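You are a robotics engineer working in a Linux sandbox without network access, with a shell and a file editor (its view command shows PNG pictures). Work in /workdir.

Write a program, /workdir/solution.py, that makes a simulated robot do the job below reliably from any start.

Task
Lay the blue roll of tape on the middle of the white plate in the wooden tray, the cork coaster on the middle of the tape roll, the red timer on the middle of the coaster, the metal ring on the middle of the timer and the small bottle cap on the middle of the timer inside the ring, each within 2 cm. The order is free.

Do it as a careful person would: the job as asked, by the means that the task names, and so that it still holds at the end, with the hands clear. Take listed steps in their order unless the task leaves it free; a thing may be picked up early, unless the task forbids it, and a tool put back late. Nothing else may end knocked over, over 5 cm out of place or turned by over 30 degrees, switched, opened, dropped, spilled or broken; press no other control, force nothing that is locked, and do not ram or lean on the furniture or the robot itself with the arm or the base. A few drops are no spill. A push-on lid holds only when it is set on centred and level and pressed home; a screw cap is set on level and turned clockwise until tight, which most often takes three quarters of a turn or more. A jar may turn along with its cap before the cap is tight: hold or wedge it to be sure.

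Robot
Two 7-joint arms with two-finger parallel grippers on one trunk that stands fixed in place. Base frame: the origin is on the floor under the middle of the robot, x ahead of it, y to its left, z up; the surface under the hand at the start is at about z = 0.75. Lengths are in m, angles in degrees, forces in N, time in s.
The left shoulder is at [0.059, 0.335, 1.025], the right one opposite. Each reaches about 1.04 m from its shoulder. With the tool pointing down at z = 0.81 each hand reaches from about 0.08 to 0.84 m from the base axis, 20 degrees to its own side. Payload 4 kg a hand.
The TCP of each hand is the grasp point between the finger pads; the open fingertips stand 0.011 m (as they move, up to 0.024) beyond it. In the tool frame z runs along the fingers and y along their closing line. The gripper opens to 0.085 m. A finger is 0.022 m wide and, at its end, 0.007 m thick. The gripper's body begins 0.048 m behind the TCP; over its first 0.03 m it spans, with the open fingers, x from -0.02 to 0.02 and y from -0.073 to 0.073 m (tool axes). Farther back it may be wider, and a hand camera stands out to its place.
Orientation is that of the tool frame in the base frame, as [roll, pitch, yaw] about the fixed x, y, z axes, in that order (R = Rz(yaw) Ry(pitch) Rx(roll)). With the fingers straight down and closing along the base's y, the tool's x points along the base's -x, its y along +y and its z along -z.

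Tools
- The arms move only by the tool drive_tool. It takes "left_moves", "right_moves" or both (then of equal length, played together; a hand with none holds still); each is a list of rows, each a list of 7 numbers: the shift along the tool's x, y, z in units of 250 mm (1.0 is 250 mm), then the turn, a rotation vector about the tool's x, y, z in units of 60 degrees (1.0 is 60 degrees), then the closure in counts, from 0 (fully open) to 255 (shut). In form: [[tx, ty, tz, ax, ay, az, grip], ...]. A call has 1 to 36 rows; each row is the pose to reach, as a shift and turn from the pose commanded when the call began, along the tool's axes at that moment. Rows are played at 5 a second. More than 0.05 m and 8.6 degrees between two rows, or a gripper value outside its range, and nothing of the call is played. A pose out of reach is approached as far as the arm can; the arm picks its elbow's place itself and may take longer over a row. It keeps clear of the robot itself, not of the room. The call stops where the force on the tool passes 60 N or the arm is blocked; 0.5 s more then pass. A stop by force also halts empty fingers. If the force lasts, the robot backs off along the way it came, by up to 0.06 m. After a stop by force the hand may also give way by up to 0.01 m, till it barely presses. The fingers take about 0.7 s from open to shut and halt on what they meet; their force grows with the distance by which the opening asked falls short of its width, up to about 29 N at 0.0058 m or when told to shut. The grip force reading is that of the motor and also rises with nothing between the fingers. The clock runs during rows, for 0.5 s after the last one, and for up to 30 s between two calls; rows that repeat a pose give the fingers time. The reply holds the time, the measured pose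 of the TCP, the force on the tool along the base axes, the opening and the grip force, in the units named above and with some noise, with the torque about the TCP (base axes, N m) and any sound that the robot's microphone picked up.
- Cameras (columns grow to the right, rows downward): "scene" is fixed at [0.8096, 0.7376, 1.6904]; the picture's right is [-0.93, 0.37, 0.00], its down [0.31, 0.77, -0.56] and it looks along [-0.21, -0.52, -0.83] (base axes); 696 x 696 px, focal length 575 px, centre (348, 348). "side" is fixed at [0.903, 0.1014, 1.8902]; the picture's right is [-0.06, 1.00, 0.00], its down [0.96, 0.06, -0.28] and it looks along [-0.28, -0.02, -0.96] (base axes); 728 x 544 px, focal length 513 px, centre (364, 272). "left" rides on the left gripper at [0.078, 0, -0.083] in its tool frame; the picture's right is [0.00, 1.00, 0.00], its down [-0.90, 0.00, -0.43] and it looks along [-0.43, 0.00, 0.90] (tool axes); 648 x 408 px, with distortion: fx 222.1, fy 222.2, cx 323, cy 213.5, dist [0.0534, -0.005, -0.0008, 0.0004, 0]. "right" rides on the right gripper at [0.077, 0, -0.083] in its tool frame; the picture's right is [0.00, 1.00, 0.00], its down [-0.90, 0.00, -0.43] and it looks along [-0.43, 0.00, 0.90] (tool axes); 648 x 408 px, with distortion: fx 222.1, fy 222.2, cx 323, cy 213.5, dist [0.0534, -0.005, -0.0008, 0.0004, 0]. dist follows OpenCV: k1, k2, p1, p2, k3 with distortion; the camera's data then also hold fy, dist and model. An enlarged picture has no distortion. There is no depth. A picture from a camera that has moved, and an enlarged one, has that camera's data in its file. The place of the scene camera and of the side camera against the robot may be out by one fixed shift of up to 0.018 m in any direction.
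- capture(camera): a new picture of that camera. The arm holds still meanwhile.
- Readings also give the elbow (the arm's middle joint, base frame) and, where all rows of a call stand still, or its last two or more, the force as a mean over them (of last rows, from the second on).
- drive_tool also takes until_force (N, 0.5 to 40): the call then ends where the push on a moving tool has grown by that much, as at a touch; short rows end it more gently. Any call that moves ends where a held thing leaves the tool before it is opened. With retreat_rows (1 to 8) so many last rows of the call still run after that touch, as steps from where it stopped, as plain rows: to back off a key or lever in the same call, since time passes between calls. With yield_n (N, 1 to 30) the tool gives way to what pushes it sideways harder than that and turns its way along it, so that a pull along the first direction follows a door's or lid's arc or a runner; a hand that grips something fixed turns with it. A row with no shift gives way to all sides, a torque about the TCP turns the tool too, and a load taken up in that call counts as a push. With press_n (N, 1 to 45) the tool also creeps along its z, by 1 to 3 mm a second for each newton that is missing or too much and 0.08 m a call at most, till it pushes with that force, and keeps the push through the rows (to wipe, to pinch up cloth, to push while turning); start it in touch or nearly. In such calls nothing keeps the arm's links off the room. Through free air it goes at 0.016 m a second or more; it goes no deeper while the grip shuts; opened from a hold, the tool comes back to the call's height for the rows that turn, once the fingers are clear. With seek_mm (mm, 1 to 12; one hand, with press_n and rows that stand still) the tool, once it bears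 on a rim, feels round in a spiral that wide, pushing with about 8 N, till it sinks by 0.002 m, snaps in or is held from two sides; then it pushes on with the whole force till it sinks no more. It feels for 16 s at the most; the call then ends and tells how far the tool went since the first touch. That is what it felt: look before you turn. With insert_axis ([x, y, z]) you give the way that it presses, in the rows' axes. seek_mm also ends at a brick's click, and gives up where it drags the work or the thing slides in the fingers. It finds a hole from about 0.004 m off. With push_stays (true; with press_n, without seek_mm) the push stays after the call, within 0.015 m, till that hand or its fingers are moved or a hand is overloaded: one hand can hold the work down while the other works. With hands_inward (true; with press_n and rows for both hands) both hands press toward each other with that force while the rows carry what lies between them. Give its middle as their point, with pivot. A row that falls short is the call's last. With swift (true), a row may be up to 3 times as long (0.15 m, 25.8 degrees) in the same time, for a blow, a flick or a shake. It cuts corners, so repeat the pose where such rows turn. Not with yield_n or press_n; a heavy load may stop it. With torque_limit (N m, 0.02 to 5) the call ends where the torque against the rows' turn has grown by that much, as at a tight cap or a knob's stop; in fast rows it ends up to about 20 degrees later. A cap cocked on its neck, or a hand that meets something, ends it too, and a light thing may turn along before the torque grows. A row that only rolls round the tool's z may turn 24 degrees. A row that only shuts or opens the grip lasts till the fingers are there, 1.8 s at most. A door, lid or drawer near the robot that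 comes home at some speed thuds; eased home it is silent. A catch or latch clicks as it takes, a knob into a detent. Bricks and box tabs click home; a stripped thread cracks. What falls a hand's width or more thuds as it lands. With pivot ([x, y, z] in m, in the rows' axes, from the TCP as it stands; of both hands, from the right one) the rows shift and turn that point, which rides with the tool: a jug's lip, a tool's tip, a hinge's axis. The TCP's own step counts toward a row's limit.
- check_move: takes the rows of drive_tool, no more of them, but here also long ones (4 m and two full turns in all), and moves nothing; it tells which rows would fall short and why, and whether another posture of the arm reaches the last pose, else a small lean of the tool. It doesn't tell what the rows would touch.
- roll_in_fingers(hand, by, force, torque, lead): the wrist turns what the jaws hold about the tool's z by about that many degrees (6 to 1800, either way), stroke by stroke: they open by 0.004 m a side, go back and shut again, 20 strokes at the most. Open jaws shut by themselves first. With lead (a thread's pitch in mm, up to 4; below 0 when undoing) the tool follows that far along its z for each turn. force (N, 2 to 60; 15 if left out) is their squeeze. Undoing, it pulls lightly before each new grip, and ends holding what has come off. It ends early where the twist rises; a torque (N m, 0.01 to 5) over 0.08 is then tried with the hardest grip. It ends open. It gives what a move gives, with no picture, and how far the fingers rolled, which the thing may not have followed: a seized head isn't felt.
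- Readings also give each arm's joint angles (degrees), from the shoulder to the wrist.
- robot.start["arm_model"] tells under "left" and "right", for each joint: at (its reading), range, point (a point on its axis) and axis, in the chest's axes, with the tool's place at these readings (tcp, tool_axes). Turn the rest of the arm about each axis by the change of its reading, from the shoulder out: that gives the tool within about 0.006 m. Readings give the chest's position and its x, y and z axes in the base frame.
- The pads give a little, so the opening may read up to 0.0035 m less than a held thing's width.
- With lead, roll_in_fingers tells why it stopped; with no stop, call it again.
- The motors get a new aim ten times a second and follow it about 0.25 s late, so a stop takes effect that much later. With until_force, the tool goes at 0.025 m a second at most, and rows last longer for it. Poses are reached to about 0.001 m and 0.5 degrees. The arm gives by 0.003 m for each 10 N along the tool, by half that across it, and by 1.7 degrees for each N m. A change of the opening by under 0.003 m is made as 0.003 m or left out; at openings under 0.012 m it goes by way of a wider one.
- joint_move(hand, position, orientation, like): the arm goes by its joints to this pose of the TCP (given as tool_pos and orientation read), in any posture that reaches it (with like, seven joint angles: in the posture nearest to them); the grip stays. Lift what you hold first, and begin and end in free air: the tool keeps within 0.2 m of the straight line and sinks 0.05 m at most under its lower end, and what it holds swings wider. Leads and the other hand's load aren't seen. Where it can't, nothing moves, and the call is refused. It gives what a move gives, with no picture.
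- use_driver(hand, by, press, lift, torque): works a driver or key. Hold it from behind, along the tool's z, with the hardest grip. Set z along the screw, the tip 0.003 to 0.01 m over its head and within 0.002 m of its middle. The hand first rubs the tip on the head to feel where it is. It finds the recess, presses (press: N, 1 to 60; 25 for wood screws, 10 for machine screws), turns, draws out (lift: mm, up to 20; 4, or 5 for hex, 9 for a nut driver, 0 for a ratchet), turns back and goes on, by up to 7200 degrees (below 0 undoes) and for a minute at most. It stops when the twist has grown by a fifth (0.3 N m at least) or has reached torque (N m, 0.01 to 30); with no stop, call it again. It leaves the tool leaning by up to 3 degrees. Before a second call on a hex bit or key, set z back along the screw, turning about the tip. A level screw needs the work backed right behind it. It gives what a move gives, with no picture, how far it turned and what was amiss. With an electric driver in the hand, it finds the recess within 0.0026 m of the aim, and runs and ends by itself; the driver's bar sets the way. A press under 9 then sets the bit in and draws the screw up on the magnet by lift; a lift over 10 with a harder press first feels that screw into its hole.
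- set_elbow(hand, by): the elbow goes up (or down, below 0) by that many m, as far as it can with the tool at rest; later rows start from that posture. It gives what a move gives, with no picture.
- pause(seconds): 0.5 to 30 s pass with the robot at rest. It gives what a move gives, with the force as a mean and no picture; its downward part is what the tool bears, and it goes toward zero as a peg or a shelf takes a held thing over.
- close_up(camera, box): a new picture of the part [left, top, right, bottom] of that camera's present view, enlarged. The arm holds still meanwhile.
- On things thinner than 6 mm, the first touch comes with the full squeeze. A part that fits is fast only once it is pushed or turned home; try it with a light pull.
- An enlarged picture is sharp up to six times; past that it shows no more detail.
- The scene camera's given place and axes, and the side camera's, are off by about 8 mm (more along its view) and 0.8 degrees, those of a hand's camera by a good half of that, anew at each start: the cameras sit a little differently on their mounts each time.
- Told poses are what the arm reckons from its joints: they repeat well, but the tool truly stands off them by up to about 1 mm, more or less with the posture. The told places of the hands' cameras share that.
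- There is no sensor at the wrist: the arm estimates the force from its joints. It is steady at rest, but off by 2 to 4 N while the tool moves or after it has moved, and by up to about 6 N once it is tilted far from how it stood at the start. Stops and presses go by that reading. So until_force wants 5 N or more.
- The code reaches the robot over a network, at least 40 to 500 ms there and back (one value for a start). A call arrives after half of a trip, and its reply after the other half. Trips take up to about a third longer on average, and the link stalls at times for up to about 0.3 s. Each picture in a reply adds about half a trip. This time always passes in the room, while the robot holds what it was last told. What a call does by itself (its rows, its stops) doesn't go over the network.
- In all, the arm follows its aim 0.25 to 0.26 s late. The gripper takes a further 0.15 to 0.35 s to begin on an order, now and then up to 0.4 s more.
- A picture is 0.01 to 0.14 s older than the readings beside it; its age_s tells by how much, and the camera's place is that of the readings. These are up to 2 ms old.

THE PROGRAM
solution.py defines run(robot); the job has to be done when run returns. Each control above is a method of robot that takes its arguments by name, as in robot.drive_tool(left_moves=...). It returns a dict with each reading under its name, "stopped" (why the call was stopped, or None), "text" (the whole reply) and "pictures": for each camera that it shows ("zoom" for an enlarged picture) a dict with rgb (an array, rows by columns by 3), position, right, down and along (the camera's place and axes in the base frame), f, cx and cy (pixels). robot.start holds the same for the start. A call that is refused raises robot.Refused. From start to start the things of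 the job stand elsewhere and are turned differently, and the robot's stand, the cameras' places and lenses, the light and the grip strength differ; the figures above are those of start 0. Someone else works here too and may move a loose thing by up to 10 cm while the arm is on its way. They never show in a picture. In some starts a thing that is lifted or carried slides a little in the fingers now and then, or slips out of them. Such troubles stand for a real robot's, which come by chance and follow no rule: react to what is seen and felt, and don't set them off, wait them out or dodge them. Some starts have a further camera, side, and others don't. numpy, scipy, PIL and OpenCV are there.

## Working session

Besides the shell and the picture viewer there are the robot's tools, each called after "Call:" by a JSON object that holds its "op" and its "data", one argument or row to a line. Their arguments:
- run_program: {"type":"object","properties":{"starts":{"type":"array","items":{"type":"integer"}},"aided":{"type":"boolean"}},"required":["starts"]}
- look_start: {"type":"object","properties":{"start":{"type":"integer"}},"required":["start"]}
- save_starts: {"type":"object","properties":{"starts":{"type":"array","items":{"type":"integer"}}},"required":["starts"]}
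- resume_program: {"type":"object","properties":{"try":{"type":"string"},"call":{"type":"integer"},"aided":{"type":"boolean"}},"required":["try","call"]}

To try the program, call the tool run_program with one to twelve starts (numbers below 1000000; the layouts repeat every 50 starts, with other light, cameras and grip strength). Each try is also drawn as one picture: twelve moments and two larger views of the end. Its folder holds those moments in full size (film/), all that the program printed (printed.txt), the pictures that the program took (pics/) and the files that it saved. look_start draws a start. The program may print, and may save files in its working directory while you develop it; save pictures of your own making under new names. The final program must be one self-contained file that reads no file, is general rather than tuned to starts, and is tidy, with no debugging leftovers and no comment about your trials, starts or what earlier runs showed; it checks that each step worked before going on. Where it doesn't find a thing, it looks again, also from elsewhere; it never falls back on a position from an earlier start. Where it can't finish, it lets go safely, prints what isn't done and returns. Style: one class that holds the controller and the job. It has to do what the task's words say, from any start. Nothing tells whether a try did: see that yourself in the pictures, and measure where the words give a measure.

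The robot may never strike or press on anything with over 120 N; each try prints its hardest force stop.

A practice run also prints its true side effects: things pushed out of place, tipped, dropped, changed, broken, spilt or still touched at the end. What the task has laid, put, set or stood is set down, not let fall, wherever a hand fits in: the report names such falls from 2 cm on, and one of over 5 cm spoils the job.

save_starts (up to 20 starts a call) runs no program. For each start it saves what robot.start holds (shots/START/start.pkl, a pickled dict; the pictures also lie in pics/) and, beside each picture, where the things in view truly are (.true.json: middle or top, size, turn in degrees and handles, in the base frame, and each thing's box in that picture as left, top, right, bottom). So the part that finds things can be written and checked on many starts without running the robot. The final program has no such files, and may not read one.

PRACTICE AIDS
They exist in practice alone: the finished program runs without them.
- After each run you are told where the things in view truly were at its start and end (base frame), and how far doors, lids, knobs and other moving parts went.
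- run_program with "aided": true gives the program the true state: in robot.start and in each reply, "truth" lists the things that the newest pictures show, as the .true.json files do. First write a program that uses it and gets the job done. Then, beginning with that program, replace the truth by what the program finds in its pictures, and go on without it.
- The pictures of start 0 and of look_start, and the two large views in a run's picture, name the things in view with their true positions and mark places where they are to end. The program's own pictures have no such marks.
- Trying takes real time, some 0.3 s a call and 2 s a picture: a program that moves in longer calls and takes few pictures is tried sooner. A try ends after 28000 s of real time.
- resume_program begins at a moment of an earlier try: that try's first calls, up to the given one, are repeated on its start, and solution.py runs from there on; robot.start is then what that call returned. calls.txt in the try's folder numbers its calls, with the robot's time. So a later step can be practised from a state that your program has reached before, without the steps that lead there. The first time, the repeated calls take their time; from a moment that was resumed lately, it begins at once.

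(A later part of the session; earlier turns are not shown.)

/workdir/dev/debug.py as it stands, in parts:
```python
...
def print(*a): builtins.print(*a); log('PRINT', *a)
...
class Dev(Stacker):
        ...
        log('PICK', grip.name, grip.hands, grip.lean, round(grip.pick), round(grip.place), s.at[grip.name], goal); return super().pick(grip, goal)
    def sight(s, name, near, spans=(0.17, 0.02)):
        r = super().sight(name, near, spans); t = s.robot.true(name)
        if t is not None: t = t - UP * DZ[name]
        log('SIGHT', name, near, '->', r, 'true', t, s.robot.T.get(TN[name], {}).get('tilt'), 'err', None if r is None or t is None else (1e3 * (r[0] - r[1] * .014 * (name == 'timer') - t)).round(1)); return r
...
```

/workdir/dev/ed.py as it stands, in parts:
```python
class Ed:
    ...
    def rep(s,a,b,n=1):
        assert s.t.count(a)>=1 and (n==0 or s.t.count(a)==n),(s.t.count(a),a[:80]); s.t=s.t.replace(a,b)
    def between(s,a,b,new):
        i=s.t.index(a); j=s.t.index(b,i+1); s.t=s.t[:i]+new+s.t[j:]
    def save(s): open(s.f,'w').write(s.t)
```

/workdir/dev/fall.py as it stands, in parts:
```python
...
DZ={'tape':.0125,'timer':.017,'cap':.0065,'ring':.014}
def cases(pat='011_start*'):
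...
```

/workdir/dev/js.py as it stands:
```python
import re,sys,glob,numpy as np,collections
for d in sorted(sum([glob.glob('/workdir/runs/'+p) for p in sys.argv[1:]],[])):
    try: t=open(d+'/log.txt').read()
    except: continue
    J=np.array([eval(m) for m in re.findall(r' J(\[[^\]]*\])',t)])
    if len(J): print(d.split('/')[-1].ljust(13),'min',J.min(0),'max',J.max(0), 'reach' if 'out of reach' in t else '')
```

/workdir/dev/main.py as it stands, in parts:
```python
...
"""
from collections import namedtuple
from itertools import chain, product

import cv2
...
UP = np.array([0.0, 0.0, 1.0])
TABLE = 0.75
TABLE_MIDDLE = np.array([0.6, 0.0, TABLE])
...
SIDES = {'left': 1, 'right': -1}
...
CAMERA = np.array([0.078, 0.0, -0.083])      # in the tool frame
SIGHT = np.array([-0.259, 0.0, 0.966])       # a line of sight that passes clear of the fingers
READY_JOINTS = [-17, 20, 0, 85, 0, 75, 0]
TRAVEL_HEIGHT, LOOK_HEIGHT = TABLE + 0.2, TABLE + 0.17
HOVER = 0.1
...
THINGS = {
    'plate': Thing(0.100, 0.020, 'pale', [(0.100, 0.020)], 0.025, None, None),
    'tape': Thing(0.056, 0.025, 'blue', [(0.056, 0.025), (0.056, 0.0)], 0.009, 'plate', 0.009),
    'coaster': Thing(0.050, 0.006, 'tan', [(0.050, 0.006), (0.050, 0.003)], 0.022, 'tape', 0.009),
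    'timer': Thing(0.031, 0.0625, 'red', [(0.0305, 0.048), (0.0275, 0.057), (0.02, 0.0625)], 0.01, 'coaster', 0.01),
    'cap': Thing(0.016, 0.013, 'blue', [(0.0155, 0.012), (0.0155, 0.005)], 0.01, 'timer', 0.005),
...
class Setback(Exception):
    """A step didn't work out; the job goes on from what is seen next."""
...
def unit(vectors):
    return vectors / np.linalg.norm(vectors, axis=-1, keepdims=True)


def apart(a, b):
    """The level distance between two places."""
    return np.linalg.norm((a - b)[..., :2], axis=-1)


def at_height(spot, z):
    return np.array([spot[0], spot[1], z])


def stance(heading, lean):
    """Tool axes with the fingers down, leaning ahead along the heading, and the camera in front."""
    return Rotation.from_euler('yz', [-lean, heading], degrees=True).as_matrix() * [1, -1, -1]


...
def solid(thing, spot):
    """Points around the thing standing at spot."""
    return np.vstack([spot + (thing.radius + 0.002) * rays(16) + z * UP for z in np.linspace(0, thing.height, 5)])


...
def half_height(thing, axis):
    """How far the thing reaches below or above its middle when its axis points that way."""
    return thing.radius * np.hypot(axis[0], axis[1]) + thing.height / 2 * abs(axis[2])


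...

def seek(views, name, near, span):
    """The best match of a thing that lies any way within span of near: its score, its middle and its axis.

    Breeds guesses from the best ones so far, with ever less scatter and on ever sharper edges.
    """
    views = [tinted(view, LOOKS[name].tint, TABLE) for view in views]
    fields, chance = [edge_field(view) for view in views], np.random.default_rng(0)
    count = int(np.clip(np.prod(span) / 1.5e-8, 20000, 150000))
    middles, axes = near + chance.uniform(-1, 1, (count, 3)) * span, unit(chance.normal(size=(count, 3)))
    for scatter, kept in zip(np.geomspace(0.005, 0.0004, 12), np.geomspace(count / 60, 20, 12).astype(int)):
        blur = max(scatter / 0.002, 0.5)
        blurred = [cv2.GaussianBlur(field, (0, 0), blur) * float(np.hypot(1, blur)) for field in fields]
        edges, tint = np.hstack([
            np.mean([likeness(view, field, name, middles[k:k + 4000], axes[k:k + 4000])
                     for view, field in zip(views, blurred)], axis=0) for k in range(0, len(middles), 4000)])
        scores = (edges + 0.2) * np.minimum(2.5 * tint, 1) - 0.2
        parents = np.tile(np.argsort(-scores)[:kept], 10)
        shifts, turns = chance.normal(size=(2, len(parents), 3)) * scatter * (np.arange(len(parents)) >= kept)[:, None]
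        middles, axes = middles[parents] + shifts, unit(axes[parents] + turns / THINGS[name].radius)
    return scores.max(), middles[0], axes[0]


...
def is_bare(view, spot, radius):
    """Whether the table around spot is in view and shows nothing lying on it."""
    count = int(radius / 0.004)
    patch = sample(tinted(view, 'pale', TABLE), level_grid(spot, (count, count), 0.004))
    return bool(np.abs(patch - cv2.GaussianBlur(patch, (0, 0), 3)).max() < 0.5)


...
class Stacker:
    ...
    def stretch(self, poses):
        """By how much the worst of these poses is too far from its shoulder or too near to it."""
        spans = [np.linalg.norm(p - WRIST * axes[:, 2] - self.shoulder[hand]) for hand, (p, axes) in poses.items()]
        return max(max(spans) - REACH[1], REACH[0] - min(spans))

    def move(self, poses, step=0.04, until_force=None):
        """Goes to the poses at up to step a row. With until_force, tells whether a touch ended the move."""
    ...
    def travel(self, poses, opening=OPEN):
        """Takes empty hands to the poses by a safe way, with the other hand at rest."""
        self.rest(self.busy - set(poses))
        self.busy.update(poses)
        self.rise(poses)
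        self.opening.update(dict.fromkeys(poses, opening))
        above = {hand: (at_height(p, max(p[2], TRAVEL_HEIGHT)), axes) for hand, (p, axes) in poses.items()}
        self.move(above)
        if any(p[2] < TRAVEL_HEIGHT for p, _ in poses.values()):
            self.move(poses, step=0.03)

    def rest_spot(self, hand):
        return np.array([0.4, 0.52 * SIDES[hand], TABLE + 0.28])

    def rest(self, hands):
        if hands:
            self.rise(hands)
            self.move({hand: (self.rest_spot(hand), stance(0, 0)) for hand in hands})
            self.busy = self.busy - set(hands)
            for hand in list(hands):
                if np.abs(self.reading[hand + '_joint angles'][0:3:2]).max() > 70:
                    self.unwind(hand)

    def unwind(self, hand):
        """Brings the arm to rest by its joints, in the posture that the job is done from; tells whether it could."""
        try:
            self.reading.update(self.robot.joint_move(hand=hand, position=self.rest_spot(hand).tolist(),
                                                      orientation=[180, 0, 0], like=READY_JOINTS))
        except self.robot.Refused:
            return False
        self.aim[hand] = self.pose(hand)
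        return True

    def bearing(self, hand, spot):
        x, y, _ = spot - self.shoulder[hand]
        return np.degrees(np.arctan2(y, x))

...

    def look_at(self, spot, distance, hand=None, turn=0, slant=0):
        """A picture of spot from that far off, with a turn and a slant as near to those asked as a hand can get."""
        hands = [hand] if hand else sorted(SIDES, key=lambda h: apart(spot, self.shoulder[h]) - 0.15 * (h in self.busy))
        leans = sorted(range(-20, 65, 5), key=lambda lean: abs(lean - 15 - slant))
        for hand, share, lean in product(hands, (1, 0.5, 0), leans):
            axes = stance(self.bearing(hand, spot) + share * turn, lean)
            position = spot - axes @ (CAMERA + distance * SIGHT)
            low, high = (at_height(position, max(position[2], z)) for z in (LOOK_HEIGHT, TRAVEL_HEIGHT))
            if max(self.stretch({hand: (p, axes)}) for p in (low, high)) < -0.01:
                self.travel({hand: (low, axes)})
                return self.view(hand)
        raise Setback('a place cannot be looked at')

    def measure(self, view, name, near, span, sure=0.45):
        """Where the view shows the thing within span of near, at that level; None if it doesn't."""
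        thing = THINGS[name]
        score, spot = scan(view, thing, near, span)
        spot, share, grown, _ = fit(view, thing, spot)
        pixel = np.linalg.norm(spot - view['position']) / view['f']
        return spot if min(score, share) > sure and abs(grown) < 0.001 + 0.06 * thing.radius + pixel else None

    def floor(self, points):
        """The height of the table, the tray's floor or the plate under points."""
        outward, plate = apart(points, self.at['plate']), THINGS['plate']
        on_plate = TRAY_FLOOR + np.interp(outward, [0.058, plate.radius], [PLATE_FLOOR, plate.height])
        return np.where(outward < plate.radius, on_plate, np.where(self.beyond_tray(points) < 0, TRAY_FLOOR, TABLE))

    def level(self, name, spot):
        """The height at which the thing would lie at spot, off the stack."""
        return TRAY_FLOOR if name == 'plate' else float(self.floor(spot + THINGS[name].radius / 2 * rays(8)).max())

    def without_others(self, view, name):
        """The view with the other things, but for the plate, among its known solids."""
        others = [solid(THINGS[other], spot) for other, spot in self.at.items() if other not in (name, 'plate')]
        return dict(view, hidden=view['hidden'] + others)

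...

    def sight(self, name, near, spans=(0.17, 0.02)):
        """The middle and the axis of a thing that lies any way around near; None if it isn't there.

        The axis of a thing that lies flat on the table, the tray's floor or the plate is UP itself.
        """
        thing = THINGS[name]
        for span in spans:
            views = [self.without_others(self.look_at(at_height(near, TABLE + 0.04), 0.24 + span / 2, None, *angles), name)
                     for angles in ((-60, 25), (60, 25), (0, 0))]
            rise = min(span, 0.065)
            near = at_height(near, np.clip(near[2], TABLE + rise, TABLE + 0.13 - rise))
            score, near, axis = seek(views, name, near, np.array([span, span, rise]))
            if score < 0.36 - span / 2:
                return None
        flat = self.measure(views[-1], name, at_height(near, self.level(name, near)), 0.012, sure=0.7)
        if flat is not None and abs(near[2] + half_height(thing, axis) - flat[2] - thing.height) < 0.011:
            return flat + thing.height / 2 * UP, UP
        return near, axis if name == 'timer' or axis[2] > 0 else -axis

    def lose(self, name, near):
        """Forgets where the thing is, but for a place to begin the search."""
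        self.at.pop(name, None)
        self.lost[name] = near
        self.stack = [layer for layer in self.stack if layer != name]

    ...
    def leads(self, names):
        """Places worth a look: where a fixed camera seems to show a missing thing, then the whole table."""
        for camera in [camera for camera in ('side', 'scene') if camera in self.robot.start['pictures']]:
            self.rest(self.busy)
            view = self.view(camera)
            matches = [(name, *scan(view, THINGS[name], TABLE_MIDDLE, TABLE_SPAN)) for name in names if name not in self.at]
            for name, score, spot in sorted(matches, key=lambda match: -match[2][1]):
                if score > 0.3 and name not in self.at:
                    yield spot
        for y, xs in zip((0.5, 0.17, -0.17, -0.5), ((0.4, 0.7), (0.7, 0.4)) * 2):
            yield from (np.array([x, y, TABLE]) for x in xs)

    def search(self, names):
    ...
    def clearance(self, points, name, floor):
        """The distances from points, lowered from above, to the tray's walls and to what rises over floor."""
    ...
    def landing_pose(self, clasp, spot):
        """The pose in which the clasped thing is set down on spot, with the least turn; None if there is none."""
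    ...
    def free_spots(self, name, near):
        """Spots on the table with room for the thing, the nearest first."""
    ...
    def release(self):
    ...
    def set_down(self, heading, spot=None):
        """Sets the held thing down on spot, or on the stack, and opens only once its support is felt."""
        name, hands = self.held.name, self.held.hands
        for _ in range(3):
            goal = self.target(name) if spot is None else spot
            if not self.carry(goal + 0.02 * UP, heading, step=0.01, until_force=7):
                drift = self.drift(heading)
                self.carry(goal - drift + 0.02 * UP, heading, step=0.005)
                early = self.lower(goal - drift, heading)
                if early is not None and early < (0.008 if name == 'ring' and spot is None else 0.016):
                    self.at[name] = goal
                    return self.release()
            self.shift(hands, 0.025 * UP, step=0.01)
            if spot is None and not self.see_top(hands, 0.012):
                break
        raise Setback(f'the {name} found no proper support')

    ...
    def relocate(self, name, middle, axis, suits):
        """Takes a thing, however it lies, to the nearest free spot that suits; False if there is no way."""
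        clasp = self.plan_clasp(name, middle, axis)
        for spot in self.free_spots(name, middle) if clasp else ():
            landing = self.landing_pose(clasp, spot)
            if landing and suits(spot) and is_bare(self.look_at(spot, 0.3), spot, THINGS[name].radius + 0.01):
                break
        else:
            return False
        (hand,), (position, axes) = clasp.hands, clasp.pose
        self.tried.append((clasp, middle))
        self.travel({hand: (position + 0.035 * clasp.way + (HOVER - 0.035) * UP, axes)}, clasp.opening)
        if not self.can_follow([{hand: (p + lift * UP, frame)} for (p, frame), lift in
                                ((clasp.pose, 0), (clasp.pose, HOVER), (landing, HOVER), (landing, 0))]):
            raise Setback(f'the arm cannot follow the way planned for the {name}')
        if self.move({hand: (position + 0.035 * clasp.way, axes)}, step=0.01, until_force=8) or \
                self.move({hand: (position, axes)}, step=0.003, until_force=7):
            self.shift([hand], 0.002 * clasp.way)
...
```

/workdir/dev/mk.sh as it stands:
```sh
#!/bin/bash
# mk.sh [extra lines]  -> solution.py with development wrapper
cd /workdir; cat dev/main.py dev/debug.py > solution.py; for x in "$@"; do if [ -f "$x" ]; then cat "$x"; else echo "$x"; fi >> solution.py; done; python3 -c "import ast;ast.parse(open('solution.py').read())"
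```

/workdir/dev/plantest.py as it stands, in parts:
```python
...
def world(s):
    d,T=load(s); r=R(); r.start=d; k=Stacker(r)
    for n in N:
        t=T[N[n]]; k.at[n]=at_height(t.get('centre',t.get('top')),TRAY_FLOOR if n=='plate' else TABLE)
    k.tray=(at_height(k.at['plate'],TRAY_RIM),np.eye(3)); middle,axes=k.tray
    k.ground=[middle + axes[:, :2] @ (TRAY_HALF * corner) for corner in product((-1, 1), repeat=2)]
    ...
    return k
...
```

```bash
cd /workdir/dev; cp main.py main_v2.py; cat > e.py <<'E'
from ed import Ed
e=Ed()
e.rep("from collections import namedtuple\n","from collections import namedtuple\nfrom contextlib import suppress\n")
e.rep("READY_JOINTS = [-17, 20, 0, 85, 0, 75, 0]\n","""READY_JOINTS = np.array([-28, 15, 0, 90, 0, 75, 0])
EASY_JOINTS = np.array([[-95, 0, -80, 0, -90, 0, -130], [95, 126, 80, 145, 90, 117, 130]])
""")
e.rep("""        self.rest(self.busy - set(poses))
""","""        self.rest([hand for hand in self.busy if hand not in poses or self.is_wound(hand)])
""")
e.between("    def rest(self, hands):","    def unwind(",'''    def rest(self, hands):
        """Takes the hands out of the way and leaves the arms in the ready posture."""
        hands = list(hands)
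        if hands:
            self.rise(hands)
            with suppress(Setback):
                self.move({hand: (self.rest_spot(hand), stance(0, 0)) for hand in hands})
        for hand in hands:
            ready = np.abs(self.reading[hand + '_joint angles'] - READY_JOINTS).max() < 40
            if not (ready and apart(self.aim[hand][0], self.rest_spot(hand)) < 0.02 or self.unwind(hand)):
                raise Setback(f'the {hand} arm cannot get out of the way')
            self.busy.discard(hand)

    def is_wound(self, hand):
        """Whether the arm is in a posture from which its joints may soon run into their limits."""
        joints = self.reading[hand + '_joint angles']
        return (np.clip(joints, *EASY_JOINTS) != joints).any()

''')
e.rep("like=READY_JOINTS))","like=READY_JOINTS.tolist()))")
e.between("    def look_at(","    def measure(",'''    def look_at(self, spot, distance, hand=None, turn=0, aside=0):
        """A picture of spot from that far off and that far aside, turned as nearly as asked as a hand can get."""
        hands = [hand] if hand else sorted(SIDES, key=lambda h: apart(spot, self.shoulder[h]) - 0.15 * (h in self.busy))
        leans = sorted(range(-20, 65, 5), key=lambda lean: abs(lean - (25 if aside else 15)))
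        for hand, share, lean in product(hands, (1, 0.5, 0), leans):
            axes = stance(self.bearing(hand, spot) + share * turn, lean)
            position = spot - axes @ (CAMERA + distance * SIGHT + [0, share * aside, 0])
            low, high = (at_height(position, max(position[2], z)) for z in (LOOK_HEIGHT, TRAVEL_HEIGHT))
            if max(self.stretch({hand: (p, axes)}) for p in (low, high)) < -0.01:
                self.travel({hand: (low, axes)})
                return self.view(hand)
        raise Setback('a place cannot be looked at')

''')
e.between("    def sight(","    def lose(",'''    def can_rest(self, name, middles):
        """Which of these places of its middle would leave the thing in touch with something known."""
        thing, over = THINGS[name], middles[:, 2] - self.floor(middles)
        gap = np.minimum(over, self.clearance(middles, name, TABLE)) - np.hypot(thing.radius, thing.height / 2)
        return (gap < 0.008) & (over > min(thing.radius, thing.height / 2) - 0.01)

    def sight(self, name, near, spans=(0.2, 0.02)):
        """The middle and the axis of a thing that lies any way around near; None if it isn't there.

        The axis of a thing that lies flat on the table, the tray's floor or the plate is UP itself.
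        """
        thing = THINGS[name]
        for span in spans:
            distance, rise = 0.24 + span / 2, min(span, 0.065)
            views = [self.without_others(self.look_at(at_height(near, TABLE + 0.04), distance, aside=aside), name)
                     for aside in (-0.42 * distance, 0.42 * distance, 0)]
            near = at_height(near, np.clip(near[2], TABLE + rise, TABLE + 0.13 - rise))
            score, near, axis = seek(views, name, near, np.array([span, span, rise]), self.can_rest)
            if score < (0.36 if span == spans[-1] else 0.27):
                return None
        flat = self.measure(views[-1], name, at_height(near, self.level(name, near)), 0.012, sure=0.7)
        if flat is not None and abs(near[2] + half_height(thing, axis) - flat[2] - thing.height) < 0.016:
            return flat + thing.height / 2 * UP, UP
        return near, axis if name == 'timer' or axis[2] > 0 else -axis

''')
e.rep("def seek(views, name, near, span):","def seek(views, name, near, span, possible):")
e.rep("""    count = int(np.clip(np.prod(span) / 1.5e-8, 20000, 150000))
    middles, axes = near + chance.uniform(-1, 1, (count, 3)) * span, unit(chance.normal(size=(count, 3)))
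    for scatter, kept in zip(np.geomspace(0.005, 0.0004, 12), np.geomspace(count / 60, 20, 12).astype(int)):
""","""    middles = near + chance.uniform(-1, 1, (int(max(np.prod(span) / 1e-8, 30000)), 3)) * span
    middles = np.vstack([near, middles[possible(name, middles)][:150000]])
    axes = unit(chance.normal(size=middles.shape))
    for scatter, kept in zip(np.geomspace(0.005, 0.0004, 12), np.geomspace(len(middles) / 60 + 20, 20, 12).astype(int)):
""")
e.rep("""        scores = (edges + 0.2) * np.minimum(2.5 * tint, 1) - 0.2
        parents = np.tile(np.argsort(-scores)[:kept], 10)
        shifts, turns = chance.normal(size=(2, len(parents), 3)) * scatter * (np.arange(len(parents)) >= kept)[:, None]
""","""        scores = (edges + 0.2) * np.minimum(2.5 * tint, 1) * possible(name, middles) - 0.2
        parents = np.tile(np.argsort(-scores)[:kept], 10)
        shifts, turns = chance.normal(size=(2, len(parents), 3)) * scatter * (np.arange(len(parents)) >= kept)[:, None]
""")
e.rep("""        for y, xs in zip((0.5, 0.17, -0.17, -0.5), ((0.4, 0.7), (0.7, 0.4)) * 2):
            yield from (np.array([x, y, TABLE]) for x in xs)
""","""        spots = [np.array([x, y, TABLE]) for y, x in product((0.5, 0.17, -0.17, -0.5), (0.42, 0.75))]
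        yield from sorted(spots, key=lambda spot: apart(spot, self.lost.get(names[0], TABLE_MIDDLE)))
""")
e.rep("""            self.release()
        if self.busy:
            self.rise(self.busy)
""","""            self.release()
        self.rest(self.busy)
""")
e.between("""        for spot in self.free_spots(name, middle) if clasp else ():""","""        (hand,), (position, axes) = clasp.hands, clasp.pose""","""        radius, view = THINGS[name].radius, None
        for spot in self.free_spots(name, middle) if clasp else ():
            if apart(spot, middle) > 2 * radius + 0.05 and (landing := self.landing_pose(clasp, spot)) and suits(spot):
                if view is None or apart(view['position'], spot) > 0.15:
                    view = self.look_at(spot, 0.3)
                if is_bare(view, spot, radius + 0.01):
                    break
        else:
            return False
""")
e.save()
E
python3 e.py; sed -i 's/def sight(s, name, near, spans=(0.17, 0.02))/def sight(s, name, near, spans=(0.2, 0.02))/' debug.py; cat plantest.py; cat p2.py; cat f3.py; cat fall.py
```

```text
import sys,time; from common import *
import main; from main import *
np.set_printoptions(precision=3,suppress=True,linewidth=170)
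N={'tape':'masking tape','coaster':'coaster','timer':'kitchen timer','cap':'lid','ring':'napkin ring','plate':'side plate_top'}
class R: pass
def world(s):
    d,T=load(s); r=R(); r.start=d; k=Stacker(r)
    for n in N:
        t=T[N[n]]; k.at[n]=at_height(t.get('centre',t.get('top')),TRAY_FLOOR if n=='plate' else TABLE)
    k.tray=(at_height(k.at['plate'],TRAY_RIM),np.eye(3)); middle,axes=k.tray
    k.ground=[middle + axes[:, :2] @ (TRAY_HALF * corner) for corner in product((-1, 1), repeat=2)]
    for name, spot in k.at.items(): k.ground.extend(spot + THINGS[name].radius * rays(12))
    return k
if __name__=='__main__':
  for s in starts():
    k=world(s); out=[]
    for n in ORDER[1:]:
        t0=time.time(); g=k.plan(n,k.at[n],k.target(n))
        if g is None:
            k.slide_coaster=lambda spot: (out.append(f'SLIDE {k.at["coaster"][:2]}->{spot[:2]}'),k.at.update(coaster=spot),True)[-1]
            k.look_at=lambda *a:None; main.is_bare=lambda *a:True
            k.sight=lambda m,p,spans:(p+UP*THINGS[m].height/2,UP); k.travel=lambda *a:1/0
            try:
                for _ in range(3):
                    k.make_room(n); g=k.plan(n,k.at[n],k.target(n))
                    if g: break
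            except Setback as e: out.append('FAIL '+str(e))
            out.append('%.0fs'%(time.time()-t0))
        out.append(f"{n[:2]}:"+(''.join(h[0] for h in g.hands)+f" {g.lean} {g.pick:.0f}>{g.place:.0f}" if g else 'NONE'))
        k.at[n]=k.target(n); k.stack.append(n)
    print(s,' | '.join(out),flush=True)
from plantest import *
rng=np.random.default_rng(int(sys.argv[1]) if len(sys.argv)>1 else 0)
def ax(tilt,az): t,a=np.radians([tilt,az]); return np.array([np.sin(t)*np.cos(a),np.sin(t)*np.sin(a),np.cos(t)])
R_=[(2,'timer',[.677,-.202,.781],ax(90,-90)),(2,'tape',[.656,.271,.801],ax(35,-90)),(3,'timer',[.661,-.378,.781],ax(90,-90)),(3,'cap',[.762,.103,.7655],UP),
(4,'ring',[.554,.049,.773],ax(90,0)),(4,'timer',[.648,-.131,.79],ax(90,90)),(4,'tape',[.591,.242,.792],ax(37,110)),(5,'ring',[.592,.178,.82],ax(18,180)),(5,'cap',[.705,.173,.8185],UP),
(5,'timer',[.426,-.2,.781],ax(90,180)),(5,'tape',[.527,.174,.794],ax(38,160)),(7,'timer',[.645,-.173,.79],ax(90,94)),(7,'tape',[.585,.201,.791],ax(34,90)),
(4,'ring',[.552,.049,.773],ax(90,90)),(4,'timer',[.619,-.1,.79],ax(90,90)),(4,'timer',[.5,-.3,.781],-UP),(2,'cap',[.762,.254,.7655],UP),(7,'cap',[.75,.135,.7655],UP),(4,'cap',[.605,.2,.7655],UP),(4,'cap',[.657,.0,.779],UP),(4,'cap',[.56,.0,.766],ax(90,0)),(4,'ring',[.65,.0,.784],ax(15,0)),(4,'ring',[.61,.0,.782],ax(90,90)),(4,'tape',[.55,.0,.806],ax(85,180)),(4,'tape',[.63,.0,.79],ax(12,0))]
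for s,n,c,a in R_:
    k=world(s); c=np.array(c)
    for m in ORDER[1:ORDER.index(n)]: k.at[m]=k.target(m); k.stack.append(m)
    del k.at[n]; t0=time.time(); cl=k.plan_clasp(n,c,a); t1=time.time()
    if cl is None: print(s,n,c,'NONE'); continue
    for spot in k.free_spots(n,c):
        L=k.landing_pose(cl,spot)
        if L and k.is_handy(n,spot): break
    else: print(s,n,'no landing'); continue
    A=cl.pose[1]; aw=L[1]@A.T@a
    print(s,n,c,cl.hands,'w',cl.width,'head %.0f lean %.0f roll %.0f'%(heading_of(A),np.degrees(np.arctan2(A[2,0],-A[2,2])),np.degrees(np.arcsin(A[2,1]))),'->',spot[:2],'head %.0f lean %d tilt %.0f'%(heading_of(L[1]),cl.landing[0],np.degrees(np.arccos(np.clip(aw[2],-1,1)))),'%.0f %.0fs'%(t1-t0,time.time()-t1),flush=True)
from vs import *
from fall import cases,DZ
import time,re
rng=np.random.default_rng(1)
for r,n,sel in cases():
    T=sel[0]['T'][n]+UP*DZ[n]; out=[]
    H=lambda v:dict(v,hidden=v['hidden']+[solid(THINGS[o],p) for o,p in v['at'].items() if o not in (n,'plate')])
    use=[H(v) for v in [sel[1]]+sel[3:][:1]+sel[4:][-1:]]; far=[H(sel[0])]+use[1:]
    t0=time.time()
    for k in range(2):
        sc,c,a=seek(far,n,at_height(T+rng.uniform(-.08,.08,3),.815),np.array([.17,.17,.065])); out.append('%.2f %2.0f'%(sc,1e3*np.linalg.norm(c-a*.014*(n=='timer')-T)))
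    t1=time.time()
    sc,c,a=seek(use,n,at_height(c,.815),np.array([.025,.025,.065]))
    print(r,n,*out,'| sc %.2f'%sc,'err',(c-a*.014*(n=='timer')-T)*1e3,'tilt %.0f'%np.degrees(np.arccos(a[2])),sel[0]['tilt'][n],'%.1fs'%((t1-t0)/2),flush=True)
from vs import *
import time
# edges: circles (radius, height over the middle, 1 if on the outer wall, the way the end there faces); core: a circle inside the tinted part
Form = namedtuple('Form', 'edges core')
FORMS = {
 'tape': Form([(0.056, -0.0125, 1, -1), (0.056, 0.0125, 1, 1), (0.04, -0.0125, 0, -1), (0.04, 0.0125, 0, 1)], (0.05, 0)),
 'timer': Form([(0.03, -0.031, 1, -1), (0.031, 0.017, 1, 1), (0.031, 0.003, 1, 0)], (0.018, 0.026)),
 'cap': Form([(0.016, -0.0065, 1, -1), (0.016, 0.0065, 1, 1)], (0.009, 0)),
 'ring': Form([(0.0225, -0.014, 1, -1), (0.0225, 0.014, 1, 1)], None),
}
TINTS['shine'] = lambda r, g, b: (2 * np.minimum(np.minimum(r, g), b) - np.maximum(r, b)) / g.mean() * 2 - 1.2
EPS=0.03
def unit(v): return v / np.linalg.norm(v, axis=-1, keepdims=True)

def edge_field(view, blur):
    shade = cv2.GaussianBlur(np.log(view['rgb'].astype(np.float32) + 12), (0, 0), 0.7)
    slope = cv2.Sobel(shade, -1, 1, 0, scale=1 / 8) + 1j * cv2.Sobel(shade, -1, 0, 1, scale=1 / 8)
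    field = (slope ** 2).sum(axis=2)
    field /= cv2.dilate(np.abs(field), np.ones((5, 5))) + EPS ** 2
    return cv2.GaussianBlur(np.dstack([field.real, field.imag]).astype(np.float32), (0, 0), blur) * np.hypot(1, blur)

def likeness(view, field, form, centres, axes):
    sight = unit(view['position'] - centres)
    side = unit(np.cross(axes, sight))
    frames = np.stack([np.cross(side, axes), side, axes], axis=1).astype('f4')
    toward = np.einsum('nij,nj->ni', frames, sight)
    ways = rays(16)
    points = [r * ways + h * UP for r, h, _, _ in form.edges]
    steps = [r * np.cross(UP, ways) * np.pi / 8 for r, *_ in form.edges]
    shown = [np.maximum(wall * toward[:, :1] * ways[:, 0], end * toward[:, 2:]) > 0 for _, _, wall, end in form.edges]
    (r, low, *_), (_, high, *_) = form.edges[:2]
    points.append([(0, s * r, low + k * (high - low)) for s in (-1, 1) for k in (.17, .5, .83)])
    steps.append([(high - low) / 3 * UP] * 6); shown.append(np.ones((len(centres), 6), bool))
    points, steps, shown = np.vstack(points), np.vstack(steps), np.hstack(shown)
    P = centres[:, None] + points @ frames
    u, v = project(view, P); u2, v2 = project(view, P + .1 * steps @ frames)
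    d = (u2 - u) + 1j * (v2 - v); w = np.abs(d) * shown
    E = cv2.remap(field, u.astype('f4'), v.astype('f4'), cv2.INTER_LINEAR, borderValue=(np.nan, np.nan))
    agree = -((E[..., 0] + 1j * E[..., 1]) * np.exp(-2j * np.angle(d))).real
    score = np.nansum(agree * w, axis=1) / np.maximum((w * np.isfinite(agree)).sum(axis=1), 0.7 * w.sum(axis=1))
    if form.core:
        r, h = form.core
        core = np.nan_to_num(np.clip(sample(view, centres[:, None] + (r * rays(8) + h * UP) @ frames), 0, 1)).mean(axis=1)
    else:
        up = np.sign(axes[:, 2:]); top = unit(UP - axes * axes[:, 2:] + 1e-6)
        rim = centres[:, None] + (0.021 * rays(8)) @ frames + (0.014 * up * axes)[:, None]
        band = (centres + 0.023 * top)[:, None] + np.linspace(-.01, .01, 4)[:, None] * axes[:, None]
        core = np.where(np.abs(axes[:, 2]) > .6, *[np.nan_to_num(np.clip(sample(view, p), 0, 1)).mean(axis=1) for p in (rim, band)])
    return score, core

def seek(views, name, near, span, N=60000):
    rng = np.random.default_rng(0); form = FORMS[name]
    views = [tinted(dict(v, hidden=v['hidden'] + [solid(THINGS[o], p) for o, p in v['at'].items() if o not in (name, 'plate')]), 'shine' if name == 'ring' else THINGS[name].tint, TABLE) for v in views]
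    centres = near + rng.uniform(-1, 1, (N, 3)) * span; axes = unit(rng.normal(size=(N, 3)))
    for k, noise in enumerate(np.geomspace(0.008, 0.0006, 12)):
        blur = max(noise / 0.003, .5)
        fields = [np.where(np.isnan(v['image'])[..., None], np.nan, edge_field(v, blur)).astype('f4') for v in views]
        sc = []
        for i in range(0, len(centres), 5000):
            e, c = np.mean([likeness(v, f, form, centres[i:i + 5000], axes[i:i + 5000]) for v, f in zip(views, fields)], axis=0)
            sc.append((e + .2) * np.minimum(c * 2, 1) - .2)
        sc = np.concatenate(sc)
        best = np.argsort(-sc)[:int(1000 * .65 ** k) + 5]
        out = sc[best[0]], centres[best[0]], axes[best[0]]
        pick = np.resize(best, max(len(best) * 8, 500)); jitter = rng.normal(size=(2, len(pick), 3)) * noise * .6; jitter[:, :len(best)] = 0
        centres, axes = centres[pick] + jitter[0], unit(axes[pick] + jitter[1] / THINGS[name].radius)
    return out

DZ={'tape':.0125,'timer':.017,'cap':.0065,'ring':.014}
def cases(pat='011_start*'):
    for r in sorted(glob.glob('/workdir/runs/'+pat)):
        vs=list(views(r.split('/')[-1])); names=[l.split()[1] for l in open(r+'/log.txt') if l.startswith('DROP')]
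        starts=[i for i,v in enumerate(vs) if v['camera']=='scene' and v['who'].endswith('run')]
        for n,i in zip(names,starts):
            sel=[]
            for v in vs[i+1:]:
                if not v['who'].endswith(('run/look_at','run')) or v['pose'] is None: break
                sel.append(v)
            yield r[-2:].strip('t'),n,sel
def draw(v,n,c,a,txt,S=160):
    s=unit(np.cross(a,[.3,.5,.8])); t=np.cross(a,s); pts=np.vstack([c+h*a+r*(rays(24)[:,:1]*s+rays(24)[:,1:2]*t) for r,h,_,_ in FORMS[n].edges])
    m='ring' if n=='cap' else n
    return crop(v,m,c-UP*THINGS[m].height*.7,txt,pts=pts,S=S,outline=False)
if __name__=='__main__':
    ims=[]; rng=np.random.default_rng(1)
    for r,n,sel in cases():
        T=sel[0]['T'][n]+UP*DZ[n]; use=[sel[1]]+sel[3:][:1]+sel[4:][-1:]
        t0=time.time(); sc,c,a=seek(use,n,at_height(T+rng.uniform(-.06,.06,3),.81),np.array([.15,.15,.06]))
        cc=c-a*.014 if n=='timer' else c
        print(r,n,len(use),'sc %.2f'%sc,'err',(cc-T)*1e3,'tilt %.0f'%np.degrees(np.arccos(a[2])),sel[0]['tilt'][n],'%.1fs'%(time.time()-t0),flush=True)
        ims+=[draw(v,n,c,a,f'{r} {sc:.2f}') for v in use[:2]]
    sheet(ims,8)
```

```bash
cd /workdir/dev; cat > f3.py <<'E'
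from vs import *
from fall import cases,DZ
from plantest import world
import time,re
rng=np.random.default_rng(1)
for r,n,sel in cases():
    T=sel[0]['T'][n]+UP*DZ[n]; out=[]
    K=world(int(r)); K.at={o:p for o,p in sel[0]['at'].items() if o!=n}
    H=lambda v:dict(v,hidden=v['hidden']+[solid(THINGS[o],p) for o,p in v['at'].items() if o not in (n,'plate')])
    use=[H(v) for v in [sel[1]]+sel[3:][:1]+sel[4:][-1:]]; far=[H(sel[0])]+use[1:]
    t0=time.time()
    for k in range(1):
        sc,c,a=seek(far,n,at_height(T+rng.uniform(-.08,.08,3),.815),np.array([.2,.2,.065]),K.can_rest); out.append('%.2f %2.0f'%(sc,1e3*np.linalg.norm(c-a*.014*(n=='timer')-T)))
    t1=time.time()
    sc,c,a=seek(use,n,at_height(c,np.clip(c[2],.77,.86)),np.array([.02,.02,.02]),K.can_rest)
    print(r,n,*out,'| sc %.2f'%sc,'err',(c-a*.014*(n=='timer')-T)*1e3,'tilt %.0f'%np.degrees(np.arccos(a[2])),sel[0]['tilt'][n],'%.1fs'%((t1-t0)),flush=True)
E
timeout 560 python3 f3.py
```

```text
10 cap 0.62  2 | sc 0.60 err [1.524 0.689 0.015] tilt 2 0 2.4s
2 ring 0.43  3 | sc 0.44 err [-0.38  -0.488 -0.66 ] tilt 2 180 3.3s
2 cap 0.55  4 | sc 0.52 err [ 0.053 -1.22  -4.031] tilt 5 180 2.2s
2 timer 0.43  6 | sc 0.43 err [-1.353 -1.87   0.314] tilt 93 90 3.7s
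2 tape 0.60  0 | sc 0.59 err [-0.237  0.078  0.338] tilt 145 35 7.9s
3 ring 0.46  3 | sc 0.47 err [ 0.518 -1.827 -1.934] tilt 176 180 2.7s
3 cap 0.48  2 | sc 0.45 err [ 1.027  1.428 -0.405] tilt 128 180 2.4s
3 timer 0.45  1 | sc 0.43 err [ 0.473 -1.597  0.619] tilt 92 90 3.3s
4 ring 0.39  3 | sc 0.40 err [-0.682  1.483 -1.684] tilt 94 90 3.1s
4 cap 0.58  1 | sc 0.56 err [0.524 0.349 0.776] tilt 175 180 2.3s
4 timer 0.53  3 | sc 0.51 err [-0.579  2.518  0.84 ] tilt 91 90 4.0s
4 tape 0.55  2 | sc 0.54 err [0.736 1.795 1.66 ] tilt 144 37 8.6s
5 ring 0.41  2 | sc 0.44 err [ 0.105 -0.074 -0.031] tilt 20 18 2.9s
5 cap 0.69  1 | sc 0.70 err [ 0.041 -0.143 -0.231] tilt 176 0 2.2s
5 timer 0.48  3 | sc 0.48 err [-2.826  0.61   1.299] tilt 92 90 3.2s
5 tape 0.60  1 | sc 0.60 err [-0.405 -0.041  0.875] tilt 143 38 8.7s
7 ring 0.40  3 | sc 0.43 err [ 0.36   0.426 -0.043] tilt 179 180 2.8s
7 cap 0.48  3 | sc 0.49 err [ 1.49  -0.443 -3.37 ] tilt 7 180 2.3s
7 timer 0.50  3 | sc 0.49 err [-0.128  2.706 -0.143] tilt 91 90 3.6s
7 tape 0.52  1 | sc 0.52 err [0.449 0.283 0.72 ] tilt 146 34 8.3s
```

```bash
cd /workdir/dev; ./mk.sh "Dev.DROP={'tape':['wall'],'timer':['wall'],'cap':['wall'],'ring':['wall']}"
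```

```text
(no output)
```

Call:
{"op": "run_program", "data": {
  "starts": [4,11,12,15],
  "aided": true
}}

```text
start 4: the program ran to its end; ended at 827 s after 395 calls; force stops 0; side effects: none; picture: runs/013_start4/film.png
truly, at the start (base frame, m): masking tape middle [0.537, 0.323, 0.762], turned 114.0 degrees; side plate top [0.731, 0.0, 0.765], turned -90.0 degrees; coaster middle [0.473, -0.293, 0.753], turned 71.0 degrees; kitchen timer middle [0.513, -0.426, 0.767], turned -87.0 degrees; coaster top [0.473, -0.293, 0.756], turned 71.0 degrees; napkin ring middle [0.423, 0.151, 0.764], turned -35.0 degrees; dial middle [0.513, -0.426, 0.798], turned to 0.0 degrees (shut 0.0, open 355.0); lid middle [0.771, 0.35, 0.756], turned -90.0 degrees; side plate middle [0.731, 0.0, 0.769], turned -90.0 degrees; wooden tray middle [0.731, 0.0, 0.781], turned -90.0 degrees
truly, at the end (base frame, m): masking tape middle [0.73, 0.0, 0.778], turned 116.0 degrees; side plate top [0.731, 0.0, 0.765], turned -90.0 degrees; coaster middle [0.73, -0.001, 0.793], turned 85.0 degrees; kitchen timer middle [0.728, -0.003, 0.813], turned -72.0 degrees; coaster top [0.73, -0.001, 0.796], turned 85.0 degrees; napkin ring middle [0.729, -0.004, 0.872], turned -178.0 degrees; dial middle [0.728, -0.003, 0.844], turned to 0.4 degrees (shut 0.0, open 355.0); lid middle [0.728, -0.003, 0.865], turned 27.0 degrees
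truly, parts that move: dial turns from 0 (shut) to 355 (open) degrees: 0 at the start, 0 to 0.6 on the way, 0.4 at the end
Setback: the tape is not in the fingers
Setback: the timer is not in the fingers
Setback: the cap is not in the fingers
Setback: the ring is not in the fingers
The stack is complete.

start 11: the program ran to its end; ended at 757 s after 355 calls; force stops 0; side effects: none; picture: runs/013_start11/film.png
truly, at the start (base frame, m): masking tape middle [0.51, 0.547, 0.762], turned -158.0 degrees; side plate top [0.73, 0.108, 0.765], turned -90.0 degrees; coaster middle [0.467, -0.147, 0.753], turned -150.0 degrees; kitchen timer middle [0.626, -0.284, 0.767], turned 114.0 degrees; coaster top [0.467, -0.147, 0.756], turned -150.0 degrees; napkin ring middle [0.535, 0.354, 0.764], turned -6.0 degrees; dial middle [0.626, -0.284, 0.798], turned to 0.0 degrees (shut 0.0, open 355.0); lid middle [0.77, 0.458, 0.756], turned -90.0 degrees; side plate middle [0.73, 0.108, 0.769], turned -90.0 degrees; wooden tray middle [0.73, 0.108, 0.781], turned -90.0 degrees
truly, at the end (base frame, m): masking tape middle [0.73, 0.109, 0.778], turned 152.0 degrees; side plate top [0.73, 0.108, 0.765], turned -90.0 degrees; coaster middle [0.728, 0.108, 0.793], turned -151.0 degrees; kitchen timer middle [0.728, 0.108, 0.813], turned 114.0 degrees; coaster top [0.728, 0.108, 0.796], turned -151.0 degrees; napkin ring middle [0.729, 0.11, 0.872], turned -149.0 degrees; dial middle [0.728, 0.108, 0.844], turned to 0.0 degrees (shut 0.0, open 355.0); lid middle [0.728, 0.109, 0.865], turned -119.0 degrees
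truly, parts that move: dial turns from 0 (shut) to 355 (open) degrees: 0 at the start, 0 to 0.3 on the way, 0 at the end; box end flap turns from 0 (shut) to 90 (open) degrees: 0 at the start, 0 to 0 on the way, 0 at the end
Setback: the tape is not in the fingers
Setback: the timer is not in the fingers
Setback: the cap is not in the fingers
Setback: the ring is not in the fingers
The stack is complete.

start 12: the program ran to its end; ended at 856 s after 452 calls; force stops 0; side effects: none; picture: runs/013_start12/film.png
truly, at the start (base frame, m): masking tape middle [0.393, 0.235, 0.762], turned -90.0 degrees; side plate top [0.73, -0.173, 0.765], turned -90.0 degrees; coaster middle [0.424, -0.165, 0.753], turned -14.0 degrees; kitchen timer middle [0.506, -0.436, 0.767], turned -178.0 degrees; coaster top [0.424, -0.165, 0.756], turned -14.0 degrees; napkin ring middle [0.506, -0.017, 0.764], turned 115.0 degrees; dial middle [0.506, -0.436, 0.798], turned to 0.0 degrees (shut 0.0, open 355.0); lid middle [0.77, 0.177, 0.756], turned -90.0 degrees; marker pen middle [0.817, -0.503, 0.759], turned -110.0 degrees; side plate middle [0.73, -0.173, 0.769], turned -90.0 degrees; wooden tray middle [0.73, -0.173, 0.781], turned -90.0 degrees; marker cap middle [0.866, -0.519, 0.758], turned -110.0 degrees
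truly, at the end (base frame, m): masking tape middle [0.731, -0.172, 0.778], turned -34.0 degrees; coaster middle [0.732, -0.171, 0.793], turned -50.0 degrees; kitchen timer middle [0.733, -0.173, 0.813], turned 168.0 degrees; napkin ring middle [0.734, -0.17, 0.872], turned -157.0 degrees; dial middle [0.733, -0.173, 0.844], turned to 0.2 degrees (shut 0.0, open 355.0); lid middle [0.733, -0.172, 0.865], turned 51.0 degrees
truly, parts that move: dial turns from 0 (shut) to 355 (open) degrees: 0 at the start, 0 to 0.4 on the way, 0.2 at the end; box end flap turns from 0 (shut) to 90 (open) degrees: 0 at the start, 0 to 0 on the way, 0 at the end
Setback: the tape is not in the fingers
Setback: the timer is not in the fingers
Setback: the cap is not in the fingers
Setback: the ring is not in the fingers
The stack is complete.

start 15: the program ran to its end; ended at 1255 s after 650 calls; force stops 0; side effects: napkin ring was dropped, not set down; picture: runs/013_start15/film.png
truly, at the start (base frame, m): masking tape middle [0.579, 0.399, 0.762], turned 22.0 degrees; side plate top [0.765, 0.0, 0.765], turned -90.0 degrees; coaster middle [0.396, -0.033, 0.753], turned -161.0 degrees; kitchen timer middle [0.613, -0.528, 0.767], turned 56.0 degrees; coaster top [0.396, -0.033, 0.756], turned -161.0 degrees; napkin ring middle [0.459, 0.139, 0.764], turned -121.0 degrees; dial middle [0.613, -0.528, 0.798], turned to 0.0 degrees (shut 0.0, open 355.0); lid middle [0.805, 0.35, 0.756], turned -90.0 degrees
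truly, at the end (base frame, m): masking tape middle [0.766, 0.001, 0.778], turned -27.0 degrees; coaster middle [0.767, 0.001, 0.793], turned -177.0 degrees; kitchen timer middle [0.768, 0.0, 0.813], turned 109.0 degrees; napkin ring middle [0.612, 0.077, 0.809], turned -137.0 degrees; dial middle [0.768, 0.0, 0.844], turned to 0.6 degrees (shut 0.0, open 355.0); lid middle [0.769, 0.0, 0.865], turned 46.0 degrees
truly, parts that move: dial turns from 0 (shut) to 355 (open) degrees: 0 at the start, 0 to 0.6 on the way, 0.6 at the end; box end flap turns from 0 (shut) to 90 (open) degrees: 0 at the start, 0 to 0 on the way, 0 at the end; front dust flap turns from 0 (shut) to 120 (open) degrees: 1.5 at the start, 1.5 to 1.5 on the way, 1.5 at the end; rear dust flap turns from 0 (shut) to 120 (open) degrees: 1.5 at the start, 1.5 to 1.5 on the way, 1.5 at the end
Setback: the tape is not in the fingers
Setback: the timer is not in the fingers
Setback: the cap is not in the fingers
Setback: the ring is not in the fingers
Setback: there is no way to grip the ring as it lies
Setback: there is no way to grip the ring as it lies
Setback: there is no way to grip the ring as it lies
Setback: there is no way to grip the ring as it lies
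Setback: there is no way to grip the ring as it lies
Not done: ring
```

```bash
cd /workdir/runs; grep -h -E 'SIGHT|CLASP|FORCED|bare|PRINT' 013_start15/log.txt | cut -c1-220 | tail -32; python3 ../dev/js.py '013*'; cat ../dev/vs.py
```

```text
SIGHT cap [0.792  0.1796 0.7655] -> (array([0.7918, 0.1796, 0.7655]), array([0., 0., 1.])) true [0.79  0.179 0.765] 180 err [1.8 0.6 0.5]
CLASP cap ['left'] 0.032 0.054 head 45 lean 30 roll 0 [0.7834 0.1711 0.7862] land (30, array([-0.012 ,  0.    ,  0.0272]))
     bare True [0.78 0.3  0.75]
FORCED ring wall [0.6161 0.0685 0.8641]
PRINT Setback: the ring is not in the fingers
SIGHT ring [0.6101 0.0697 0.9227] -> None true [0.612 0.077 0.809] 0 err None
SIGHT ring [0.609 0.072 0.75 ] -> None true [0.612 0.077 0.809] 0 err None
SIGHT ring [0.598 0.085 0.75 ] -> None true [0.612 0.077 0.809] 0 err None
SIGHT ring [0.75 0.17 0.75] -> None true [0.612 0.077 0.809] 0 err None
SIGHT ring [0.42 0.17 0.75] -> None true [0.612 0.077 0.809] 0 err None
SIGHT ring [ 0.75 -0.17  0.75] -> (array([ 0.7999, -0.0476,  0.7698]), array([ 0.8916, -0.3882,  0.233 ])) true [0.612 0.077 0.809] 0 err [ 187.9 -124.6  -39.2]
CLASP none ring [ 0.7999 -0.0476  0.7698] [ 0.8916 -0.3882  0.233 ]
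PRINT Setback: there is no way to grip the ring as it lies
SIGHT ring [ 0.7999 -0.0476  0.7698] -> None true [0.612 0.077 0.809] 0 err None
SIGHT ring [0.609 0.073 0.75 ] -> None true [0.612 0.077 0.809] 0 err None
SIGHT ring [0.598 0.085 0.75 ] -> None true [0.612 0.077 0.809] 0 err None
SIGHT ring [ 0.75 -0.17  0.75] -> (array([ 0.7993, -0.0495,  0.7706]), array([ 0.8889, -0.4098,  0.2045])) true [0.612 0.077 0.809] 0 err [ 187.3 -126.5  -38.4]
CLASP none ring [ 0.7993 -0.0495  0.7706] [ 0.8889 -0.4098  0.2045]
PRINT Setback: there is no way to grip the ring as it lies
SIGHT ring [ 0.7993 -0.0495  0.7706] -> (array([ 0.7989, -0.0469,  0.7727]), array([ 0.8797, -0.4229,  0.2173])) true [0.612 0.077 0.809] 0 err [ 186.9 -123.9  -36.3]
CLASP none ring [ 0.7989 -0.0469  0.7727] [ 0.8797 -0.4229  0.2173]
PRINT Setback: there is no way to grip the ring as it lies
SIGHT ring [ 0.7989 -0.0469  0.7727] -> (array([ 0.8   , -0.047 ,  0.7702]), array([ 0.8675, -0.4441,  0.224 ])) true [0.612 0.077 0.809] 0 err [ 188.  -124.   -38.8]
CLASP none ring [ 0.8    -0.047   0.7702] [ 0.8675 -0.4441  0.224 ]
PRINT Setback: there is no way to grip the ring as it lies
SIGHT ring [ 0.8    -0.047   0.7702] -> None true [0.612 0.077 0.809] 0 err None
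SIGHT ring [0.609 0.073 0.75 ] -> None true [0.612 0.077 0.809] 0 err None
SIGHT ring [0.598 0.085 0.75 ] -> None true [0.612 0.077 0.809] 0 err None
SIGHT ring [ 0.75 -0.17  0.75] -> (array([ 0.7967, -0.0476,  0.7769]), array([ 0.8656, -0.4422,  0.2348])) true [0.612 0.077 0.809] 0 err [ 184.7 -124.6  -32.1]
CLASP none ring [ 0.7967 -0.0476  0.7769] [ 0.8656 -0.4422  0.2348]
PRINT Setback: there is no way to grip the ring as it lies
PRINT Not done: ring
013_start11   min [-46   2 -51  38 -58 -24 -94] max [ 60  74  44 133  33  84 125] 
013_start12   min [ -72  -12  -70   34  -72  -28 -136] max [ 85  72  72 132  47  94 160] 
013_start15   min [-70 -15 -60  36 -22 -16 -91] max [ 78  68  47 133  47  79 105] 
013_start4    min [-48  -2 -78  36 -20 -15 -85] max [ 51  81  12 131  47  95  74] 
import pickle,glob,sys,importlib
import main; from main import *
np.set_printoptions(precision=1,suppress=True,linewidth=170)
def loadv(f):
    v=pickle.load(open(f,'rb')); v['file']=f
    v['hidden']=[] if v['pose'] is None else [v['pose'][0]+part@v['pose'][1].T for part in gripper_parts(v['width'])]
    return v
def views(pat):
    for f in sorted(glob.glob(f'/workdir/runs/{pat}/v*.pkl')): yield loadv(f)
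def crop(v,n,p,txt='',pts=(),tint=False,S=200,outline=True):
    th=THINGS[n]; c=np.array(project(v,p+UP*th.height*.7)); rad=th.radius*1.7*v['f']/np.linalg.norm(p+UP*th.height*.7-v['position'])
    s=S/2/rad; A=np.array([[s,0,S/2-s*c[0]],[0,s,S/2-s*c[1]]])
    src=(255*(v['rgb'][:,:,::-1]/255.)**.7).astype('u1')
    if tint:
        t=tinted(v,th.tint,p[2]+th.outline[0][1])['image']; t0=t[int(max(c[1]-rad,0)):int(c[1]+rad),int(max(c[0]-rad,0)):int(c[0]+rad)]
        src=cv2.cvtColor(np.nan_to_num(np.clip((t-np.nanmin(t0))/(np.nanmax(t0)-np.nanmin(t0)),0,1)*215+40).astype('u1'),cv2.COLOR_GRAY2BGR)
    im=cv2.warpAffine(src,A,(S,S),flags=cv2.INTER_CUBIC)
    def dots(P,col):
        if len(P):
            for u,w in zip(*project(v,P)): cv2.circle(im,(int(round(s*u+A[0,2])),int(round(s*w+A[1,2]))),0,col,1)
    if outline and not tint:
        for r,h in th.outline: dots(p+rays(40)*r+UP*h,(0,255,0))
    dots(pts,(0,255,255) if not tint else (0,0,255))
    for i,l in enumerate(txt.split('\n')): cv2.putText(im,l,(2,12+13*i),0,.4,(255,255,0),1)
    return im
def sheet(ims,cols,out='/workdir/dev/m.png'):
    ims=ims+[ims[0]*0]*(-len(ims)%cols); cv2.imwrite(out,np.vstack([np.hstack(ims[i:i+cols]) for i in range(0,len(ims),cols)]))
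def tag(v): return v['file'].split('/')[-2].replace('_start','_')+' '+v['file'][-8:-4]
```

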